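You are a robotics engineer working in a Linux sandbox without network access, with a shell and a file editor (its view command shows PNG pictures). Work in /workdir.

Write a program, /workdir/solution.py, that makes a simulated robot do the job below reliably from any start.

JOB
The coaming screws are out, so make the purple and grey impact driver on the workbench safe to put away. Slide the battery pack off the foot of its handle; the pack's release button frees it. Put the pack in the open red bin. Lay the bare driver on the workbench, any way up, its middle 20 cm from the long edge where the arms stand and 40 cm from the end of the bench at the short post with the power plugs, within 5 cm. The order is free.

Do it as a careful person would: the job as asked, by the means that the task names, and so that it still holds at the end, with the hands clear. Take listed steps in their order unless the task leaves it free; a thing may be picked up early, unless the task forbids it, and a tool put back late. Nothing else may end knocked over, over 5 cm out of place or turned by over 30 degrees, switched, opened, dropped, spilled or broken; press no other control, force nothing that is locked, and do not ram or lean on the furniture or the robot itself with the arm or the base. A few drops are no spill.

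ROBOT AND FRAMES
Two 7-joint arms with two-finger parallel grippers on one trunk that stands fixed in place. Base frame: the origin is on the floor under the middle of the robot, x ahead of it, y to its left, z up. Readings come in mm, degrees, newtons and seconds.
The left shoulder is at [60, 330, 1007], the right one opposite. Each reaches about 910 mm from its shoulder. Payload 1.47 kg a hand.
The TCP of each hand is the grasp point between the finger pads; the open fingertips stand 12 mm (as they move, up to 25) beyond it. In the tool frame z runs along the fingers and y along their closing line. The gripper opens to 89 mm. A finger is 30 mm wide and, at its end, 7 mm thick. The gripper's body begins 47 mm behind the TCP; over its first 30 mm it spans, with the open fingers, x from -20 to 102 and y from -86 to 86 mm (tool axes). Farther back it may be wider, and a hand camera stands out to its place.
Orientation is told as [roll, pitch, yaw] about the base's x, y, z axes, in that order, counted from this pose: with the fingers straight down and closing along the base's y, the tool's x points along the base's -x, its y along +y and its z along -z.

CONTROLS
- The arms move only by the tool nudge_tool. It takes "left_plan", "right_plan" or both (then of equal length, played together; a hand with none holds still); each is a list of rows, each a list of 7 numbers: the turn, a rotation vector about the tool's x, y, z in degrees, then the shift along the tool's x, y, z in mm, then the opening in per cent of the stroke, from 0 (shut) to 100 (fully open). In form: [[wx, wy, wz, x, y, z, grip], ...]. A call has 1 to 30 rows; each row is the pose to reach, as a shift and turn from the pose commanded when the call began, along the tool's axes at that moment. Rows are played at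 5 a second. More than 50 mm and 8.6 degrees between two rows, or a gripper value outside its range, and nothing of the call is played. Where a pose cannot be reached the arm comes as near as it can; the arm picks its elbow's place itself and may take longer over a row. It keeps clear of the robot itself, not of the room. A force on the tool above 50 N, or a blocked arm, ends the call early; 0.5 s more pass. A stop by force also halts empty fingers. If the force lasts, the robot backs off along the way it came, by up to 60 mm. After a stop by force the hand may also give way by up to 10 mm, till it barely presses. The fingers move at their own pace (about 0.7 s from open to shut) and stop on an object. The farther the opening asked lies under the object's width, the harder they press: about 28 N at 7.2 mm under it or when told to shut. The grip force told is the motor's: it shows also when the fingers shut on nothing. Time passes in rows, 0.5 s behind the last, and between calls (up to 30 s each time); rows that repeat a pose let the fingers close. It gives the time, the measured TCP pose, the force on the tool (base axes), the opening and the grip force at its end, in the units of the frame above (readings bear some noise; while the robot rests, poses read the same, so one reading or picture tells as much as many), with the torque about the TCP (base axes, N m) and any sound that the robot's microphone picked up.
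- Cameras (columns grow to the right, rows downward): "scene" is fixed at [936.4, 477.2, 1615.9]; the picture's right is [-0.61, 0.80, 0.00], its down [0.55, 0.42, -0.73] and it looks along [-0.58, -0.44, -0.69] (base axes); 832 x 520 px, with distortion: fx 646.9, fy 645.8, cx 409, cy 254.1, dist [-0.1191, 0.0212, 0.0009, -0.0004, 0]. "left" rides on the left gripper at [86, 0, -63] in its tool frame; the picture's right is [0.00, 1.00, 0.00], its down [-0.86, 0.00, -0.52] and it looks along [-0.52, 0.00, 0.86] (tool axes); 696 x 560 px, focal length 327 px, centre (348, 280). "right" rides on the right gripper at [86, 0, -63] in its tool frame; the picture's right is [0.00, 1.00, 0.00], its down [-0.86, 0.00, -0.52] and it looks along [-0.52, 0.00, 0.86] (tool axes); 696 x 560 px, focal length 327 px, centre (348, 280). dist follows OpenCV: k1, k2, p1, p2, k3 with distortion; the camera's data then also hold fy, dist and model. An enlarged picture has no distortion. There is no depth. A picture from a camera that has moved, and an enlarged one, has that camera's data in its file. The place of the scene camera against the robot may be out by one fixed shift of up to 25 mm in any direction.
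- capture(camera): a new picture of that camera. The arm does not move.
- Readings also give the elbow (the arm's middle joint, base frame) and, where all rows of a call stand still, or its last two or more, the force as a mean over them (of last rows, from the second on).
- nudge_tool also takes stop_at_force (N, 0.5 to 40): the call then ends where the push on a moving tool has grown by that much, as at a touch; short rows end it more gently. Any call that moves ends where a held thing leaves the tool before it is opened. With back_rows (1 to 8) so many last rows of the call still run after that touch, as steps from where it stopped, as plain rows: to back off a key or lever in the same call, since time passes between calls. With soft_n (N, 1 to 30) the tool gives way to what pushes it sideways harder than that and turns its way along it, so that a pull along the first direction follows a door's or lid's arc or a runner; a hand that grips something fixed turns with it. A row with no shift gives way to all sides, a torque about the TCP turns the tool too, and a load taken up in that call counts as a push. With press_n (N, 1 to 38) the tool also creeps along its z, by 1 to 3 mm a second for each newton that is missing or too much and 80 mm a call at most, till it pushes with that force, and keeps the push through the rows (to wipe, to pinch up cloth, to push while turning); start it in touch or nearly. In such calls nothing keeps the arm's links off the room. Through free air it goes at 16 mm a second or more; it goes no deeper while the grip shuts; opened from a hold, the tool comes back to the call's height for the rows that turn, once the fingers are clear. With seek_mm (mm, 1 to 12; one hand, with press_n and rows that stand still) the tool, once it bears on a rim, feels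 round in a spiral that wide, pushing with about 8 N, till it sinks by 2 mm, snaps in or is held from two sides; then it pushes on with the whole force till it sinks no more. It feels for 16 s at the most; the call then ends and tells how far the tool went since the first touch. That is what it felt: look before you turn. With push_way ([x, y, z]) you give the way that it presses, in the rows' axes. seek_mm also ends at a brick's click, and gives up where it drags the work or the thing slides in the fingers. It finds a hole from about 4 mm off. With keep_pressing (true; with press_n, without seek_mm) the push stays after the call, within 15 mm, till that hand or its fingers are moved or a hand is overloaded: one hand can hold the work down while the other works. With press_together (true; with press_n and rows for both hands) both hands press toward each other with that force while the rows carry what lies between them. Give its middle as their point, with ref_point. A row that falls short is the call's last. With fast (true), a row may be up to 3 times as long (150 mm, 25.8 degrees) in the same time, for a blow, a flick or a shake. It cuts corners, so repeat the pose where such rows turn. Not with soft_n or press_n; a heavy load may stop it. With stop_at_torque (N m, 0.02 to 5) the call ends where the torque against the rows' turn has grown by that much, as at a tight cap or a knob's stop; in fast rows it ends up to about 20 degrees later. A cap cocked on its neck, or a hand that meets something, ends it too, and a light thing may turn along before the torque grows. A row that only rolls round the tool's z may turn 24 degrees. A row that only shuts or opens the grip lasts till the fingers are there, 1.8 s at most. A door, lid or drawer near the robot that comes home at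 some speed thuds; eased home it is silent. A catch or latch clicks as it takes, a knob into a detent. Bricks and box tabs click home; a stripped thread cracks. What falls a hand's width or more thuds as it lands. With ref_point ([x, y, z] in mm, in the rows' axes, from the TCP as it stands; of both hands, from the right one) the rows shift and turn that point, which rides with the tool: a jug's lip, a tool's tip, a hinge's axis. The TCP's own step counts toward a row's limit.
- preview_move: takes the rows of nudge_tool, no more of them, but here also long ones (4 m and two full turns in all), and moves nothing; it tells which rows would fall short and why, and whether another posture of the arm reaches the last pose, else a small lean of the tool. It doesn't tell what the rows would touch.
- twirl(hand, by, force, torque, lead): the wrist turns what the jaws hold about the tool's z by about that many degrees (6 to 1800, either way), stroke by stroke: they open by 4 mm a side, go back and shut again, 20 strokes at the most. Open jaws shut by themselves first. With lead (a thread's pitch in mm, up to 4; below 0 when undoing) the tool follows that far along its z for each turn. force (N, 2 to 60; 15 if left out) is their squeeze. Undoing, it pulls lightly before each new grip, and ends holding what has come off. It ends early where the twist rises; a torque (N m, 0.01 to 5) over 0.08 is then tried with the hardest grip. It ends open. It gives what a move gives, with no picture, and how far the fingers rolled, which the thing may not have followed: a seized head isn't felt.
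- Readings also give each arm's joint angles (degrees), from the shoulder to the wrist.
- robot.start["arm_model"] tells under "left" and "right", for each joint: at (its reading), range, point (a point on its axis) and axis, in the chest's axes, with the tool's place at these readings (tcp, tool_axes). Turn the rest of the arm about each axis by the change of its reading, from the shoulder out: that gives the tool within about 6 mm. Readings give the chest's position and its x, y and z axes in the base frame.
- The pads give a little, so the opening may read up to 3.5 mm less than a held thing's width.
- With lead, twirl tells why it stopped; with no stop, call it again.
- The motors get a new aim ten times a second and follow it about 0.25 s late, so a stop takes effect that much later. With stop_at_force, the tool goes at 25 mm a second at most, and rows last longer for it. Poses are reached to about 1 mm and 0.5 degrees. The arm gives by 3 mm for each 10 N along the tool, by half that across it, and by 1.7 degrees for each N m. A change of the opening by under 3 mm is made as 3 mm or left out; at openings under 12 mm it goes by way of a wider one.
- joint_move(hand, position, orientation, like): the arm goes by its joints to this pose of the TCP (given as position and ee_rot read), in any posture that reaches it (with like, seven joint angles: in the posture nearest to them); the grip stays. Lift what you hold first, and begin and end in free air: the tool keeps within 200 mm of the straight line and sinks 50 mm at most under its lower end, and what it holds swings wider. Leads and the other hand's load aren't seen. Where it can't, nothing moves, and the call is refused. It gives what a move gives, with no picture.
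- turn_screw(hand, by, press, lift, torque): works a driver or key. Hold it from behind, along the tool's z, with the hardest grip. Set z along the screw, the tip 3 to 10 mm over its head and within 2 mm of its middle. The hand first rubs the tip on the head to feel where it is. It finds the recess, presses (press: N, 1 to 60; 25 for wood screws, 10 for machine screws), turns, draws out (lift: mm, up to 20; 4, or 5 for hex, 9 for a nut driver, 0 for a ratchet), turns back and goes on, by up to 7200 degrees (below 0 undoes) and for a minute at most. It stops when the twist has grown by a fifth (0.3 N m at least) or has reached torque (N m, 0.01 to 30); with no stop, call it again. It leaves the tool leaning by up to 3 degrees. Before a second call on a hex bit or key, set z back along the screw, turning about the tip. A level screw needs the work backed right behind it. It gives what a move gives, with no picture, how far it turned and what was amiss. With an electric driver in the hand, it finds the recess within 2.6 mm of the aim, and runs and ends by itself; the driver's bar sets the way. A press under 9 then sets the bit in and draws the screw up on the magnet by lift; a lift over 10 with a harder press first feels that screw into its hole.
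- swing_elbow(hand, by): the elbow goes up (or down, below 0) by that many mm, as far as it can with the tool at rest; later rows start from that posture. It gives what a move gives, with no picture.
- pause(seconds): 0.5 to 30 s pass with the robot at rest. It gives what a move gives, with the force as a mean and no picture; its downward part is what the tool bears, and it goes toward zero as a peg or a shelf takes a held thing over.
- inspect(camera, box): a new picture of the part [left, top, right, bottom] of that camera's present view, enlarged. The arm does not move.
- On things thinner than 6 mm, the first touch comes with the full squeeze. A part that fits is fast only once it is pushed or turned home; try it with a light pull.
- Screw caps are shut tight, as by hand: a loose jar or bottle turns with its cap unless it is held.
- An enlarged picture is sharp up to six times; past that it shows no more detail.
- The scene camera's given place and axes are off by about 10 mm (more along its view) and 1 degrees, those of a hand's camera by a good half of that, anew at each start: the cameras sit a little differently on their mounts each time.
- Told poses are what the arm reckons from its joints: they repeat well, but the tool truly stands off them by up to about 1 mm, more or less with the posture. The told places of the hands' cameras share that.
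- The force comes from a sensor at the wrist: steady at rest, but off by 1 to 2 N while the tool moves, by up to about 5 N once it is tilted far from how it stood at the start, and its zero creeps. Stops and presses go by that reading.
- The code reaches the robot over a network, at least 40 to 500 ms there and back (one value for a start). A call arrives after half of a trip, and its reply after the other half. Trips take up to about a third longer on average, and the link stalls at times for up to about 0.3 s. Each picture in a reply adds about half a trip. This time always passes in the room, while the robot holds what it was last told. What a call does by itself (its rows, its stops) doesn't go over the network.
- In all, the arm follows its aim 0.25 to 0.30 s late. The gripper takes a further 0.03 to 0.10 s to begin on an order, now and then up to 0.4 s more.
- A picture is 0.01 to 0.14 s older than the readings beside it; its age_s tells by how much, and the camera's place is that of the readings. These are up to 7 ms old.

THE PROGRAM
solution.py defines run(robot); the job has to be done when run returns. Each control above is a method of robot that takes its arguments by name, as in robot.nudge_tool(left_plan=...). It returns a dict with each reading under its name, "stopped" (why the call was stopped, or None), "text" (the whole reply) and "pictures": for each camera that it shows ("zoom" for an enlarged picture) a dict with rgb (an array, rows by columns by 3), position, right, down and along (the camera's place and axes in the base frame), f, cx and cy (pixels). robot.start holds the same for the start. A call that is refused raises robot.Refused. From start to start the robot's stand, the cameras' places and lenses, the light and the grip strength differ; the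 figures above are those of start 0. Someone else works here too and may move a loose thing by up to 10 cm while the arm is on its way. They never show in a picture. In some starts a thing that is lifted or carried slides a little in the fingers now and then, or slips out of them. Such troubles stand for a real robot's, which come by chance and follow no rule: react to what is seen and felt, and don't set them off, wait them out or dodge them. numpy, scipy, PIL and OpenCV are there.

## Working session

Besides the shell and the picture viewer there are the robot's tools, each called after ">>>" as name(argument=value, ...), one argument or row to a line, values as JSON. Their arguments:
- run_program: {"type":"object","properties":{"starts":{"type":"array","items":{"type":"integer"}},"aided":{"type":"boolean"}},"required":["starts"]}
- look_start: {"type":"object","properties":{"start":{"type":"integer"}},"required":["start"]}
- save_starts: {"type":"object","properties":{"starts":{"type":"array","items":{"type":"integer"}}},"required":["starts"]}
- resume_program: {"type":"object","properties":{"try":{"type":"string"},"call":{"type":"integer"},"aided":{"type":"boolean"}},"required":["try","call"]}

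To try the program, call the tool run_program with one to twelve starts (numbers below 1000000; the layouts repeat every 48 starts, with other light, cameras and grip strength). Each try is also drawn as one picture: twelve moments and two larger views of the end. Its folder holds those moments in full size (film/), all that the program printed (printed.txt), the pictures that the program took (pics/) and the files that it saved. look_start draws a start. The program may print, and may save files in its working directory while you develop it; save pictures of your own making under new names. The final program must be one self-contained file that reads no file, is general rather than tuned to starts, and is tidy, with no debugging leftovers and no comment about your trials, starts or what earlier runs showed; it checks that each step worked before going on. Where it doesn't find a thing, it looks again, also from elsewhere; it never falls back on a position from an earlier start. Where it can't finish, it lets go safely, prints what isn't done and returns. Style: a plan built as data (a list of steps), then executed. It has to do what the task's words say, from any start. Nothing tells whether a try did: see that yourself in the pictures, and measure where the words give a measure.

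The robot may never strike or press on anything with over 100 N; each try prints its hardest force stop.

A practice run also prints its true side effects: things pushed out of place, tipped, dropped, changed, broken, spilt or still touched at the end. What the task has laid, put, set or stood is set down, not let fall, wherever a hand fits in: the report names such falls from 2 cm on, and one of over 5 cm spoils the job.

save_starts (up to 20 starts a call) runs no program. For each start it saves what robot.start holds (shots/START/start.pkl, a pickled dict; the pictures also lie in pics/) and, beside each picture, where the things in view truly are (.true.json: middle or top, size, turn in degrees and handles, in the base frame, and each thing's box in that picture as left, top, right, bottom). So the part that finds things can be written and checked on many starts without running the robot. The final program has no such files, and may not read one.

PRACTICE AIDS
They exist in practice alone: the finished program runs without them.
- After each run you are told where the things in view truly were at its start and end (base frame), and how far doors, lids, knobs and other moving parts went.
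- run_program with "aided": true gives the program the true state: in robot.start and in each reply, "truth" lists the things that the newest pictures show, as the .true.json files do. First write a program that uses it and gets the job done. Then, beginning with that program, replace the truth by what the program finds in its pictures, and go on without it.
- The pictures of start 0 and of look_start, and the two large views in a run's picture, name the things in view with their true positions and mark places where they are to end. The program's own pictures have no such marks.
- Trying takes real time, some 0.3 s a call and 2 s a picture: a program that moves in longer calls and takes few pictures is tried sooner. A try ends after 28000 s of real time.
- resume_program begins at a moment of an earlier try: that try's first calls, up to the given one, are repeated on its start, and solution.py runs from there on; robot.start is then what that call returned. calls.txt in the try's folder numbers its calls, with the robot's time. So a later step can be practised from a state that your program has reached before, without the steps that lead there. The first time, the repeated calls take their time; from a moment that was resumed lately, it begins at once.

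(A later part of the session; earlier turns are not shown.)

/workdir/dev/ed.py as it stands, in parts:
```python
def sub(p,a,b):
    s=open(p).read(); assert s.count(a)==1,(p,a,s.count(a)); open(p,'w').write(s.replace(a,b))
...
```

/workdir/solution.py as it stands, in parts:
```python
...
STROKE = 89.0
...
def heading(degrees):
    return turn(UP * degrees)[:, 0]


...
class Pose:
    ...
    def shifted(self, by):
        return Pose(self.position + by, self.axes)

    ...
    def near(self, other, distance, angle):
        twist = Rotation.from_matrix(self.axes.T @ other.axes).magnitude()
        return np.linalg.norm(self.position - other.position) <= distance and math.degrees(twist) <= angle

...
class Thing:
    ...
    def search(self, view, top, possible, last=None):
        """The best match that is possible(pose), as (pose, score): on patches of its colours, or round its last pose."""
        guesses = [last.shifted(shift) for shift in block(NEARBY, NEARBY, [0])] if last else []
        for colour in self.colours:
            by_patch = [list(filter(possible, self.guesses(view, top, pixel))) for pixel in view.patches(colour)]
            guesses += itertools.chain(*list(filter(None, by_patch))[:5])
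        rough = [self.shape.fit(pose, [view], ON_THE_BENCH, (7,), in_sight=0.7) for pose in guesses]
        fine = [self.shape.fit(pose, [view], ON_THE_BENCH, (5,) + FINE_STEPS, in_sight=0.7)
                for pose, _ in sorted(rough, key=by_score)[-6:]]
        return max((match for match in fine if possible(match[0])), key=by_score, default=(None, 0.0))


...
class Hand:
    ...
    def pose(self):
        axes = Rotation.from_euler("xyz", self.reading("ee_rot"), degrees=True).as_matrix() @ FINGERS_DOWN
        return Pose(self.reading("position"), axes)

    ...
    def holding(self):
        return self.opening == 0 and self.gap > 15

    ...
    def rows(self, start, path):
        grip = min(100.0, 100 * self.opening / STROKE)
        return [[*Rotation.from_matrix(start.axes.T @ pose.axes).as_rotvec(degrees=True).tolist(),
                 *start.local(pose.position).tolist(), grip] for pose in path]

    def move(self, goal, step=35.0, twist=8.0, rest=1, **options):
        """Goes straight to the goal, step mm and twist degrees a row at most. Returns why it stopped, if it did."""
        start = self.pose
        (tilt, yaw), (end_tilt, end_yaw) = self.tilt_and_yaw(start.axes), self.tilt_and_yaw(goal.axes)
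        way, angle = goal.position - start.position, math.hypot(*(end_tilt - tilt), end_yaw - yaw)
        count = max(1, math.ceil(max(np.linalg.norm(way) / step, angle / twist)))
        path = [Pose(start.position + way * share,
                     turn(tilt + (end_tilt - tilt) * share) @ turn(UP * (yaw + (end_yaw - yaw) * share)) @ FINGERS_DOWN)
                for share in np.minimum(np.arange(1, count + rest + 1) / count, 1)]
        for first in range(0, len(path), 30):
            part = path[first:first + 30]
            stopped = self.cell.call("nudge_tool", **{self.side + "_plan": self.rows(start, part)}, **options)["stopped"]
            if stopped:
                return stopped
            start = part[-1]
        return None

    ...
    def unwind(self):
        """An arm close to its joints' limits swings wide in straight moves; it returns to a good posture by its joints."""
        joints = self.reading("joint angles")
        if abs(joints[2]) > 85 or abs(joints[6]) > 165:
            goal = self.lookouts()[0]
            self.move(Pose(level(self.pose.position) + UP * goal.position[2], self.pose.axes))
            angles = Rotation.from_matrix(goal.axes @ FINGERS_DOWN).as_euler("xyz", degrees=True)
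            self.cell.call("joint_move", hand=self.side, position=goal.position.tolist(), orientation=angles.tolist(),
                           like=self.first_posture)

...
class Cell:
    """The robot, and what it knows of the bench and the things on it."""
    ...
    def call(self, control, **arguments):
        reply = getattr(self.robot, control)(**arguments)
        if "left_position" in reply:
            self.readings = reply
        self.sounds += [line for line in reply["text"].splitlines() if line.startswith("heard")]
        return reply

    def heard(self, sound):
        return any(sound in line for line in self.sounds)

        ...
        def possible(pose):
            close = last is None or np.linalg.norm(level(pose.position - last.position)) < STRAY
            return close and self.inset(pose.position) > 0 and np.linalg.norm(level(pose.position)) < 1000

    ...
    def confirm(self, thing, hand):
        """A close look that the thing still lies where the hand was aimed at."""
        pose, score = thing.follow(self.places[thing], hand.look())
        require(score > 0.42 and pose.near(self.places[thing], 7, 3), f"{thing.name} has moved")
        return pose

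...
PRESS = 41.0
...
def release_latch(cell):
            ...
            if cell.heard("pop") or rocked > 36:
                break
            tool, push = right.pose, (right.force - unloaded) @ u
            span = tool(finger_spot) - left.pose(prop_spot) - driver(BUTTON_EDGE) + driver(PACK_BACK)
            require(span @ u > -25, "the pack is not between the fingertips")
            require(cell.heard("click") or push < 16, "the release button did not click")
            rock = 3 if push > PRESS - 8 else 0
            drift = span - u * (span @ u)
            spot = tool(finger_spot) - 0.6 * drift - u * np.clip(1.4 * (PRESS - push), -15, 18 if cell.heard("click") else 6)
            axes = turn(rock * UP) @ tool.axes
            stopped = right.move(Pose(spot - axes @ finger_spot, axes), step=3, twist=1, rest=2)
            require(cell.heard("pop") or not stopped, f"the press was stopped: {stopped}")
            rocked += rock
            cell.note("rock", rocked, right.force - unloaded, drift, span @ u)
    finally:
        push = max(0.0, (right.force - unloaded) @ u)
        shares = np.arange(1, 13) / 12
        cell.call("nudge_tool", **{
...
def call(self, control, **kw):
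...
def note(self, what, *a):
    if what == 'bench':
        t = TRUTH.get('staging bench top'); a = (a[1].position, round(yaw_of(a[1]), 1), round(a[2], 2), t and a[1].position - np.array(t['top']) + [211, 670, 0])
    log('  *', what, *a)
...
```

```bash
cd /workdir && for r in 026_start12 034_start23; do echo == $r; grep -n -B14 -A8 "heard: pop" runs/$r/log.txt | cut -c1-260; done; for r in runs/02[567]* runs/034*; do echo $r $(grep -h "rock" $r/log.txt | tail -2 | awk '{$1="";print}' | cut -c1-45); done
```

```text
== 026_start12
55-122 nudge r [ 504. -137.  871.] yaw -203 F [-20.3 -33.9   5.3] g 89.2 q [ 38   3 -20 137  56  31  -6] elb [ 122 -304 1297] 
56-  * rock 0 [-20.2 -33.5   5. ] [-0.7  0.4 -1. ] -8.562502674615194
57-124 nudge r [ 504. -134.  871.] yaw -200 F [-21.  -35.5   4.5] g 89.2 q [ 38   4 -21 136  55  33  -8] elb [ 125 -303 1296] 
58-  * rock 3 [-20.9 -35.1   4.2] [ 0.1 -0.  -1. ] -8.355070546850346
59-127 nudge r [ 503. -133.  871.] yaw -197 F [-21.4 -35.2   3.1] g 89.2 q [ 37   4 -21 135  54  35 -10] elb [ 127 -302 1296] 
60-  * rock 6 [-21.3 -34.8   2.8] [-0.2  0.1 -1. ] -8.965426445465956
61-129 nudge r [ 502. -132.  871.] yaw -194 F [-20.7 -35.2   1.9] g 89.2 q [ 37   5 -21 134  53  38 -12] elb [ 130 -301 1295] 
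62-  * rock 9 [-20.6 -34.8   1.6] [-0.  0. -1.] -8.766775132602847
63-131 nudge r [ 503. -132.  871.] yaw -192 F [-16.5 -34.7  -2.3] g 89.2 q [ 36   5 -21 133  53  39 -14] elb [ 132 -300 1294] 
64-  * rock 12 [-16.4 -34.3  -2.6] [ 0.  -0.  -0.9] -9.0805751672677
65-133 nudge r [ 503. -130.  871.] yaw -189 F [-14.  -40.   -4.6] g 89.2 q [ 36   6 -21 132  52  40 -15] elb [ 135 -299 1293] 
66-  * rock 15 [-13.9 -39.6  -4.9] [ 2.4 -1.4 -1.1] -9.073802922829753
67-135 nudge r [ 501. -128.  872.] yaw -186 F [-11.4 -40.2  -4.6] g 89.2 q [ 36   6 -21 132  51  42 -17] elb [ 136 -298 1293] 
68-  * rock 18 [-11.3 -39.8  -4.9] [ 4.2 -2.3 -0.8] -9.119928290951366
69:138 nudge r [ 492. -122.  871.] yaw -182 F [-18.6 -37.1  -3.1] g 89.2 q [ 36   6 -21 131  50  45 -19] elb [ 137 -297 1293]  heard: pop
70-  * rock 21 [-18.5 -36.7  -3.4] [ 3.8 -2.1 -0.1] -9.139613624150844
71-139 nudge l [533. -46. 861.] yaw 240 F [ 0.8 -1.   0.4] g 0.0 q [ 28  22   9 115  14  23  84] elb [ 193  249 1260] stopped in row 4 (right hand): the force on the tool passed its limit at 50 N (the readings are from after the stop); the commanded pose is no
72-139 nudge r [ 490. -120.  876.] yaw -181 F [-0.1 -1.5  0.7] g 88.8 q [ 36   6 -20 131  49  45 -19] elb [ 134 -299 1294] stopped in row 4 (right hand): the force on the tool passed its limit at 50 N (the readings are from after the stop); the commanded pose 
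73-141 nudge r [ 490. -120.  996.] yaw -181 F [-0.2 -0.1  0.1] g 88.4 q [ 34  -6 -20 124  35  57  -3] elb [  85 -335 1304] 
74-143 nudge l [533. -46. 996.] yaw 240 F [ 0.6 -1.2  0.2] g 0.0 q [ 28  11   8 106  11  43  89] elb [ 150  273 1285] 
75-147 nudge l [ 539.  360. 1122.] yaw 230 F [ 0.2  0.  -0.2] g 88.4 q [  6   1 -10  90   0  89  46] elb [ 120  333 1299] 
76-149 nudge r [ 559. -158. 1005.] yaw -214 F [-0.5  0.  -0.3] g 88.4 q [ 35  10 -18  98   3  72  50] elb [ 153 -284 1286] 
77-    search #12 the bare driver 0.63 (array([514., -85., 839.]), -126) err u 0.3 v 0.5 yaw -0.0 tilt 87
== 034_start23
52-119 nudge r [ 556. -125.  870.] yaw -204 F [-19.6 -33.8   2.7] g 89.3 q [ 49  14 -33 126  60  36  -7] elb [ 155 -265 1282] 
53-  * rock 0 [-19.3 -33.3   2.8] [ 2.  -1.1 -1.5] -6.834674768062198
54-121 nudge r [ 556. -121.  869.] yaw -200 F [-20.2 -35.    0.3] g 89.3 q [ 48  14 -33 124  59  39  -8] elb [ 158 -263 1280] 
55-  * rock 3 [-19.9 -34.5   0.4] [ 1.8 -1.  -1.6] -6.942317870324729
56-123 nudge r [ 554. -119.  870.] yaw -198 F [-18.5 -35.4  -1.9] g 89.3 q [ 48  15 -33 124  59  41 -10] elb [ 160 -262 1279] 
57-  * rock 6 [-18.2 -34.9  -1.8] [ 1.5 -0.9 -1.9] -6.951828627618268
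58-125 nudge r [ 553. -116.  870.] yaw -195 F [-19.6 -36.2  -3.8] g 89.3 q [ 47  15 -33 123  58  43 -12] elb [ 163 -261 1278] 
59-  * rock 9 [-19.3 -35.7  -3.7] [ 0.8 -0.4 -1.5] -6.940336398648997
60-127 nudge r [ 553. -116.  870.] yaw -193 F [-15.8 -36.4  -5.2] g 89.3 q [ 46  16 -33 122  57  44 -14] elb [ 165 -261 1277] 
61-  * rock 12 [-15.5 -35.9  -5.1] [-0.1  0.1 -1.8] -6.673778993476329
62-129 nudge r [ 554. -116.  873.] yaw -190 F [-14.6 -39.1  -4.1] g 89.3 q [ 46  16 -32 121  56  46 -15] elb [ 167 -261 1276] 
63-  * rock 15 [-14.3 -38.6  -4. ] [ 2.  -1.2 -1.4] -6.74452243561556
64-131 nudge r [ 552. -114.  873.] yaw -187 F [-11.4 -40.5  -4.1] g 89.3 q [ 46  16 -32 120  55  47 -17] elb [ 167 -261 1276] 
65-  * rock 18 [-11.1 -40.   -4. ] [ 4.2 -2.4  1.5] -6.984687904357164
66:133 nudge r [ 543. -107.  870.] yaw -183 F [-20.1 -38.2  -3. ] g 89.3 q [ 45  17 -32 119  54  50 -19] elb [ 170 -259 1274]  heard: pop
67-  * rock 21 [-19.8 -37.7  -2.9] [ 3.9 -2.3  1.4] -7.086509355874758
68-134 nudge l [588. -31. 860.] yaw 238 F [-0.4  0.2 -0.3] g 0.0 q [ 31  28   2 105  21  29  74] elb [ 215  235 1243] stopped in row 5 (right hand): the force on the tool passed its limit at 50 N (the readings are from after the stop); the commanded pose is no
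69-134 nudge r [ 538. -104.  875.] yaw -182 F [ 0.  -1.1  0.5] g 88.9 q [ 45  16 -31 120  55  50 -20] elb [ 165 -263 1277] stopped in row 5 (right hand): the force on the tool passed its limit at 50 N (the readings are from after the stop); the commanded pose 
70-136 nudge r [ 538. -104.  995.] yaw -182 F [-0.1 -0.4  0.2] g 88.9 q [ 45   4 -32 114  40  60  -4] elb [ 126 -303 1296] 
71-138 nudge l [587. -29. 994.] yaw 238 F [-0.3  0.2 -0.7] g 0.0 q [32 18 -1 96 16 47 81] elb [ 179  257 1270] 
72-141 nudge l [ 539.  360. 1120.] yaw 230 F [-0.2  0.2 -0.1] g 88.9 q [ 12   1 -16  91   1  88  46] elb [ 118  333 1299] 
73-142 swing r [ 538. -104.  995.] yaw -182 F [ 0.  -0.1  0. ] g 88.9 q [ 45   4 -32 114  40  60  -4] elb [ 126 -303 1296] 
74-144 nudge r [ 610. -147. 1004.] yaw -215 F [ 0.  -0.6  0.2] g 88.9 q [ 49  25 -40  84  16  77  43] elb [ 191 -229 1255] 
runs/025_start0 rock 15 [-16.3 -38.4 -0.5] [ 2.7 -1.6 -0.9] rock 18 [-18.4 -34.1 -1.6] [ 3.4 -2. -0.9] -
runs/025_start2 rock 15 [-14.2 -39. -4.4] [ 3.2 -1.9 -0.8] - rock 18 [-18.9 -35.7 -3.6] [ 4.2 -2.5 1.1] -
runs/025_start4 rock 18 [-11.3 -40.6 -4.3] [ 3.2 -1.8 -0.8] rock 21 [-16.4 -38.1 -2.7] [ 3.3 -1.9 1.6] -
runs/025_start7 rock 18 [-15. -41.8 -3.3] [ 3. -1.8 0.9] -7. rock 21 [-16. -36.2 -5.3] [ 3.8 -2.3 0.6] -7
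runs/026_start10 rock 18 [-13.1 -40.8 -4.1] [ 4.3 -2.5 1.5] - rock 21 [-18.3 -36.1 -4.9] [ 3.9 -2.2 1.3] -
runs/026_start12 rock 18 [-11.3 -39.8 -4.9] [ 4.2 -2.3 -0.8] rock 21 [-18.5 -36.7 -3.4] [ 3.8 -2.1 -0.1]
runs/026_start13 rock 18 [-12.6 -39.5 -3.8] [ 4.1 -2.3 0.4] - rock 21 [-18.1 -37.4 -2.9] [ 3.6 -2. 1.3] -7
runs/026_start6 rock 18 [-14.1 -39.5 -3.7] [ 3.2 -1.8 -1. ] rock 21 [-19. -35.1 -3.3] [ 3. -1.7 -0.7] -9
runs/026_start8 rock 18 [-14.2 -39.3 -3.1] [ 3.9 -2.3 1.5] - rock 21 [-19.7 -35.2 -3. ] [ 3.6 -2.1 0.6] -
runs/026_start9 rock 18 [-12. -39. -4.9] [ 4.7 -2.7 1.4] -7. rock 21 [-19.6 -36.4 -4.2] [ 4.5 -2.6 1.2] -
runs/027_start14 rock 15 [-16.6 -41.2 -2.8] [ 3.2 -1.8 0.5] - rock 18 [-17.2 -34.6 -4.9] [ 4.6 -2.6 1.3] -
runs/027_start15 rock 18 [-11.2 -38.3 -5.4] [ 4.3 -2.5 -0.6] rock 21 [-19.9 -37.3 -3.3] [ 4.1 -2.4 0.3] -
runs/027_start16 rock 18 [ -9.7 -38.2 -5.8] [ 4.1 -2.3 -1.1] rock 21 [-19.2 -38.5 -2.9] [ 3.5 -1.9 -0.4]
runs/027_start17 rock 18 [-14.6 -41.1 -2.7] [ 3. -1.7 -0.8] - rock 21 [-16.8 -36.2 -3.3] [ 4. -2.3 -0.7] -
runs/027_start18 rock 15 [-15. -37.9 -3.5] [ 2.1 -1.2 -0.6] - rock 18 [-18. -35.8 -2.8] [ 2.8 -1.6 -0.3] -
runs/027_start19 rock 18 [-13.2 -39.4 -5. ] [ 5. -2.9 1.5] -9 rock 21 [-20.2 -35.6 -4.4] [ 4.4 -2.5 0.5] -
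runs/027_start20 rock 18 [-15.8 -40.4 -2.7] [ 1.8 -1. -0.7] - rock 21 [-17.6 -34.9 -2.7] [ 2.5 -1.4 -0.6]
runs/027_start21 rock 18 [-12.5 -39.6 -4.3] [ 3.9 -2.2 0.6] - rock 21 [-18.7 -36.6 -3.7] [ 3.6 -2. 1.3] -7
runs/034_start22 rock 18 [-11.3 -40.2 -3.8] [ 4.5 -2.6 1.1] - rock 21 [-19.1 -37.7 -1.5] [ 4.1 -2.4 1.6] -
runs/034_start23 rock 18 [-11.1 -40. -4. ] [ 4.2 -2.4 1.5] -6 rock 21 [-19.8 -37.7 -2.9] [ 3.9 -2.3 1.4] -
runs/034_start24 rock 18 [ -9.1 -38.2 -5. ] [ 4.6 -2.5 1.2] - rock 21 [-19.4 -39. -2.2] [ 4.2 -2.3 1.3] -6
runs/034_start25 rock 15 [-16.6 -38.1 -4.2] [ 1.8 -1.1 -1.3] rock 18 [-19.2 -35. -2.8] [ 3.2 -1.9 -1.3] -
runs/034_start26 rock 18 [-12.7 -39.7 -0.8] [ 3.4 -1.9 -0.3] rock 21 [-15.4 -36.3 0.1] [ 4. -2.2 -0.2] -6
```

```bash
cd /workdir && ls runs/034_start23 runs/034_start23/film | head -60; sed -n 1,200p runs/034_start23/calls.txt | cut -c1-140 | sed -n 50,72p; sed -n 1,200p runs/026_start12/calls.txt | cut -c1-140 | sed -n 52,72p
```

```text
runs/034_start23:
calls.txt
film
film.png
log.txt
pics
printed.txt
shots.pkl
solution.py

runs/034_start23/film:
00_0s.png
01_19s.png
02_40s.png
03_56s.png
04_80s.png
05_104s.png
06_127s.png
07_151s.png
08_181s.png
09_203s.png
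10_245s.png
11_279s.png
50 121.0 s nudge_tool
51 123.0 s nudge_tool
52 125.0 s nudge_tool
53 127.0 s nudge_tool
54 129.0 s nudge_tool
55 130.9 s nudge_tool
56 132.9 s nudge_tool
57 134.4 s nudge_tool
58 136.1 s nudge_tool
59 137.6 s nudge_tool
60 141.0 s nudge_tool
61 142.1 s swing_elbow
62 144.2 s nudge_tool
63 145.6 s swing_elbow
64 145.8 s capture
65 148.8 s nudge_tool
66 149.0 s capture
67 150.9 s capture
68 151.5 s capture
69 155.0 s nudge_tool
70 155.2 s capture
71 159.8 s nudge_tool
72 161.6 s nudge_tool
52 122.2 s nudge_tool
53 124.4 s nudge_tool
54 126.6 s nudge_tool
55 128.9 s nudge_tool
56 131.1 s nudge_tool
57 133.2 s nudge_tool
58 135.4 s nudge_tool
59 137.6 s nudge_tool
60 139.2 s nudge_tool
61 141.0 s nudge_tool
62 142.9 s nudge_tool
63 146.7 s nudge_tool
64 149.0 s nudge_tool
65 149.5 s capture
66 152.5 s nudge_tool
67 152.9 s capture
68 154.9 s capture
69 155.9 s capture
70 159.3 s nudge_tool
71 159.8 s capture
72 164.5 s nudge_tool
```

```bash
cd /workdir && cat > dev/x1.py <<'EOF'

np.set_printoptions(precision=1, suppress=True, linewidth=200)
def run(robot):
    cell = Cell(robot); left, right = cell.left, cell.right
    left.opening = 0; right.opening = STROKE
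    u = heading(-120)
    print('start', left.force, right.force, robot.start['text'][-100:])
    for i in range(12):
        r = cell.call("nudge_tool", **{hand.side + "_plan": hand.rows(hand.pose, [hand.pose.shifted(way)]) for hand, way in ((left, -u * 3), (right, u * 3))})
        T = {t['name']: t for t in r.get('truth') or []}
        print(i, left.pose.position, left.force, right.pose.position, right.force, r['stopped'], cell.sounds[-1:], [(T[k]['centre'], T[k]['yaw']) for k in ('battery pack', 'impact driver') if k in T])
EOF
cat src/[a-e]_*.py dev/x1.py > solution.py
```

```text
(no output)
```

>>> resume_program(
  try="034_start23",
  call=56,
  aided=true,
)

```text
start 23: the program ran to its end; ended at 145 s after 12 calls; force stops 0; side effects: none; picture: runs/035_start23/film.png
truly, at the start (base frame, mm): impact driver middle [646.0, 17.0, 832.0], turned 44.0 degrees; battery pack middle [720.0, -53.0, 838.0], turned 44.0 degrees; parts bin middle [570.0, 300.0, 862.0], turned 180.0 degrees
truly, at the end (base frame, mm): impact driver middle [648.0, -133.0, 831.0], turned -123.0 degrees; battery pack middle [552.0, -85.0, 838.0], turned -127.0 degrees; parts bin middle [570.0, 300.0, 862.0], turned 180.0 degrees; staging bench top top [646.0, 30.0, 800.0], turned 90.0 degrees; impact driver pack release button middle [521.0, -133.0, 837.0], slid to -0.0 (shut 0.0, open 4.0); impact driver trigger middle [649.0, -155.0, 831.0], slid to -0.0 (shut 0.0, open 8.0); impact driver direction switch middle [673.0, -145.0, 834.0], slid to -3.9 (shut -4.0, open 4.0); impact driver chuck middle [667.0, -214.0, 828.0], turned to -0.0 degrees (shut 0.0, open 360.0); long screwdriver middle [945.0, 69.0, 813.0], turned -92.0 degrees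; forward toe rail middle [888.0, -302.0, 819.0], turned 90.0 degrees; wooden wedge middle [770.0, 390.0, 809.0], turned -180.0 degrees; battery charger middle [760.0, -485.0, 824.0], turned 90.0 degrees; aft toe rail middle [888.0, 343.0, 819.0], turned 90.0 degrees
truly, parts that move: impact driver direction switch slides from -4 (shut) to 4 (open) mm: -4 at the start, -4 to -3.9 on the way, -3.9 at the end; impact driver trigger slides from 0 (shut) to 8 (open) mm: -0 at the start, -0 to -0 on the way, -0 at the end; impact driver chuck turns from 0 (shut) to 360 (open) degrees: -0 at the start, -0 to -0 on the way, -0 at the end; impact driver pack release button slides from 0 (shut) to 4 (open) mm: -0 at the start, -0 to -0 on the way, -0 at the end
start [17.9 37.   1.7] [-20.1 -38.2  -3. ] ion: [-0.1, -0.1, 1007.1]
chest axes: [[1.0, 0.0, 0.0], [0.0, 1.0, 0.0], [0.0, 0.0, 1.0]]
heard: pop
0 [592.7 -20.5 860.2] [1.3 2.2 0. ] [ 542.1 -108.8  870.4] [-1.  -3.  -0.1] stopped in row 1 (left hand): the arm was blocked; the commanded pose is now the measured one [] [([553.0, -85.0, 838.0], -126.0), ([648.0, -133.0, 831.0], -123.0)]
1 [593.7 -18.6 860. ] [-0.5  0.  -0.6] [ 539.8 -108.8  870.4] [-0.2 -0.2  0.3] None [] [([552.0, -85.0, 838.0], -127.0), ([648.0, -133.0, 831.0], -123.0)]
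2 [596.  -16.1 860.4] [-0.4  0.  -0.5] [ 538.7 -112.1  870.8] [ 0.1 -0.2  0.2] None [] [([552.0, -85.0, 838.0], -127.0), ([648.0, -133.0, 831.0], -123.0)]
3 [597.7 -12.7 860.2] [-0.5 -0.1 -0.6] [ 537.5 -114.5  870.4] [ 0.  -0.4  0.3] None [] [([552.0, -85.0, 838.0], -127.0), ([648.0, -133.0, 831.0], -123.0)]
4 [598.6 -10.8 860.1] [-0.5  0.2 -0.6] [ 535.5 -116.4  870.5] [ 0.  -0.2  0.2] None [] [([552.0, -85.0, 838.0], -127.0), ([648.0, -133.0, 831.0], -123.0)]
5 [600.5  -8.8 860.5] [-0.3 -0.1 -0.6] [ 533.7 -119.7  870.4] [ 0.1 -0.2  0.2] None [] [([552.0, -85.0, 838.0], -127.0), ([648.0, -133.0, 831.0], -123.0)]
6 [601.4  -5.6 860.2] [-0.7  0.1 -0.4] [ 532.6 -121.8  870.6] [-0.2  0.   0.3] None [] [([552.0, -85.0, 838.0], -127.0), ([648.0, -133.0, 831.0], -123.0)]
7 [603.4  -3.4 860.4] [-0.6  0.  -0.6] [ 531.5 -125.4  870.6] [-0.1 -0.3  0.1] None [] [([552.0, -85.0, 838.0], -127.0), ([648.0, -133.0, 831.0], -123.0)]
8 [605.3  -0.  860.3] [-0.6 -0.2 -0.3] [ 529.2 -127.5  870.7] [-0.3 -0.3  0.4] None [] [([552.0, -85.0, 838.0], -127.0), ([648.0, -133.0, 831.0], -123.0)]
9 [606.1   1.9 859.9] [-0.3 -0.2 -0.5] [ 527.7 -130.   870.3] [-0.1 -0.4  0.3] None [] [([552.0, -85.0, 838.0], -127.0), ([648.0, -133.0, 831.0], -123.0)]
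10 [608.1   4.1 860.4] [-0.2 -0.1 -0.7] [ 526.2 -132.6  870.5] [-0.1 -0.1  0.4] None [] [([552.0, -85.0, 838.0], -127.0), ([648.0, -133.0, 831.0], -123.0)]
11 [609.1   6.4 860.1] [-0.4  0.  -0.4] [ 524.9 -135.3  870.7] [-0.1 -0.5  0.3] None [] [([552.0, -85.0, 838.0], -127.0), ([648.0, -133.0, 831.0], -123.0)]
```

```bash
cd /workdir && cat > dev/x2.py <<'EOF'

np.set_printoptions(precision=1, suppress=True, linewidth=200)
def run(robot):
    cell = Cell(robot); left, right = cell.left, cell.right
    left.opening = 0; right.opening = STROKE
    u = heading(-120); push = right.force @ u
    print('start', left.pose.position, left.force, right.pose.position, right.force)
    shares = np.arange(1, COUNT + 1) / COUNT
    r = cell.call("nudge_tool", **{hand.side + "_plan": hand.rows(hand.pose, [hand.pose.shifted(way * share) for share in shares])
            for hand, way in ((left, -u * (push + 12)), (right, u * (0.7 * push + 30)))})
    print(left.pose.position, left.force, right.pose.position, right.force, r['stopped'])
COUNT = 12
EOF
cat src/[a-e]_*.py dev/x2.py > solution.py
```

```text
(no output)
```

>>> resume_program(
  try="034_start23",
  call=56,
  aided=true,
)

```text
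start 23: the program ran to its end; ended at 136 s after 1 calls; force stops 0; side effects: none; picture: runs/036_start23/film.png
truly, at the start (base frame, mm): impact driver middle [646.0, 17.0, 832.0], turned 44.0 degrees; battery pack middle [720.0, -53.0, 838.0], turned 44.0 degrees; parts bin middle [570.0, 300.0, 862.0], turned 180.0 degrees
truly, at the end (base frame, mm): impact driver middle [649.0, -130.0, 831.0], turned -125.0 degrees; battery pack middle [536.0, -94.0, 838.0], turned -136.0 degrees; parts bin middle [570.0, 300.0, 862.0], turned 180.0 degrees; staging bench top top [646.0, 30.0, 800.0], turned 90.0 degrees; impact driver pack release button middle [497.0, -136.0, 837.0], slid to -0.0 (shut 0.0, open 4.0); impact driver trigger middle [650.0, -152.0, 831.0], slid to -0.0 (shut 0.0, open 8.0); impact driver direction switch middle [673.0, -143.0, 834.0], slid to -3.9 (shut -4.0, open 4.0); impact driver chuck middle [665.0, -212.0, 828.0], turned to -0.0 degrees (shut 0.0, open 360.0); long screwdriver middle [945.0, 69.0, 813.0], turned -92.0 degrees; forward toe rail middle [888.0, -302.0, 819.0], turned 90.0 degrees; battery charger middle [760.0, -485.0, 824.0], turned 90.0 degrees; wooden wedge middle [770.0, 390.0, 809.0], turned -180.0 degrees
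truly, parts that move: impact driver pack release button slides from 0 (shut) to 4 (open) mm: 3.7 at the start, -0 to 3.7 on the way, -0 at the end; impact driver trigger slides from 0 (shut) to 8 (open) mm: -0 at the start, -0 to -0 on the way, -0 at the end; impact driver direction switch slides from -4 (shut) to 4 (open) mm: -3.9 at the start, -3.9 to -3.9 on the way, -3.9 at the end; impact driver chuck turns from 0 (shut) to 360 (open) degrees: -0 at the start, -0 to -0 on the way, -0 at the end
start [592.5 -20.7 860.6] [17.9 37.   1.7] [ 543.2 -107.   870.1] [-20.1 -38.2  -3. ]
[599.  -10.6 857.3] [-0.2  0.  -0.6] [ 518.9 -132.8  876.2] [-0.2 -0.5  0.2] None
```

```bash
cd /workdir && cat dev/ed.py && python - <<'EOF'
exec(open('/workdir/dev/ed.py').read())
sub(D,"pose.near(self.places[thing], 7, 3)","pose.near(self.places[thing], 8, 5)")
sub(D,"return self.opening == 0 and self.gap > 15","return self.taken_from is not None and self.opening == 0 and self.gap > 15")
EOF
cat > dev/mkfinal.sh <<'EOF'
cd /workdir && cat src/[a-e]_*.py | grep -v 'cell\.note(' > solution.py && python -m py_compile solution.py && wc -l solution.py
EOF
sh dev/mkfinal.sh; python -m pyflakes solution.py 2>&1 | head; awk 'length>120{print FILENAME": "FNR": "length}' solution.py; grep -n -i -E "truth|note|open\(|pickle|start [0-9]|trial|debug" solution.py
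```

```text
def sub(p,a,b):
    s=open(p).read(); assert s.count(a)==1,(p,a,s.count(a)); open(p,'w').write(s.replace(a,b))
def cut(p,a,b,new):
    s=open(p).read(); i=s.index(a); j=s.index(b,i); open(p,'w').write(s[:i]+new+s[j:])
A='src/a_motion.py'; B='src/b_vision.py'; C='src/c_things.py'; D='src/d_cell.py'; E_='src/e_steps.py'
972 solution.py
python3.13: No module named pyflakes
solution.py: 369: 121
solution.py: 467: 121
solution.py: 494: 123
solution.py: 783: 125
```

```bash
cd /workdir && python - <<'EOF'
exec(open('/workdir/dev/ed.py').read())
sub(C,'''"""The best match that is possible(pose), as (pose, score): on patches of its colours, or round its last pose."""''',
      '''"""The best possible(pose) match, as (pose, score): on patches of its colours, or round its last pose."""''')
sub(D,'''            stopped = self.cell.call("nudge_tool", **{self.side + "_plan": self.rows(start, part)}, **options)["stopped"]
''','''            plan = {self.side + "_plan": self.rows(start, part)}
            stopped = self.cell.call("nudge_tool", **plan, **options)["stopped"]
''')
sub(D,'''"""An arm close to its joints' limits swings wide in straight moves; it returns to a good posture by its joints."""''',
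      '''"""Close to its joints' limits the arm swings wide in straight moves, so it leaves them by a joint move."""''')
sub(E_,'''            spot = tool(finger_spot) - 0.6 * drift - u * np.clip(1.4 * (PRESS - push), -15, 18 if cell.heard("click") else 6)
''','''            advance = np.clip(1.4 * (PRESS - push), -15, 18 if cell.heard("click") else 6)
            spot = tool(finger_spot) - 0.6 * drift - advance * u
''')
EOF
sh dev/mkfinal.sh; awk 'length>120{print FILENAME": "FNR": "length}' solution.py
python - <<'EOF'
import ast,re,collections
src=open('/workdir/solution.py').read(); t=ast.parse(src)
words=collections.Counter(re.findall(r'[A-Za-z_]\w*',src))
names=set()
for n in ast.walk(t):
    if isinstance(n,(ast.FunctionDef,ast.ClassDef)): names.add(n.name)
    if isinstance(n,ast.Name) and isinstance(n.ctx,ast.Store): names.add(n.id)
    if isinstance(n,ast.Attribute) and isinstance(n.ctx,ast.Store): names.add(n.attr)
    if isinstance(n,ast.arg): names.add(n.arg)
print('used once:',[n for n in names if words[n]<2])
for f in ast.walk(t):
    if isinstance(f,ast.FunctionDef):
        st={n.id for n in ast.walk(f) if isinstance(n,ast.Name) and isinstance(n.ctx,ast.Store)}|{a.arg for a in f.args.args}
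        ld={n.id for n in ast.walk(f) if isinstance(n,ast.Name) and isinstance(n.ctx,ast.Load)}
        if st-ld-{'_','self'}: print(f.name,st-ld)
EOF
cp solution.py dev/sol_final1.py; md5sum solution.py
```

```text
974 solution.py
used once: ['run', '__call__']
c4fa4a224fe58ac0fbcea745cea6d7aa  solution.py
```

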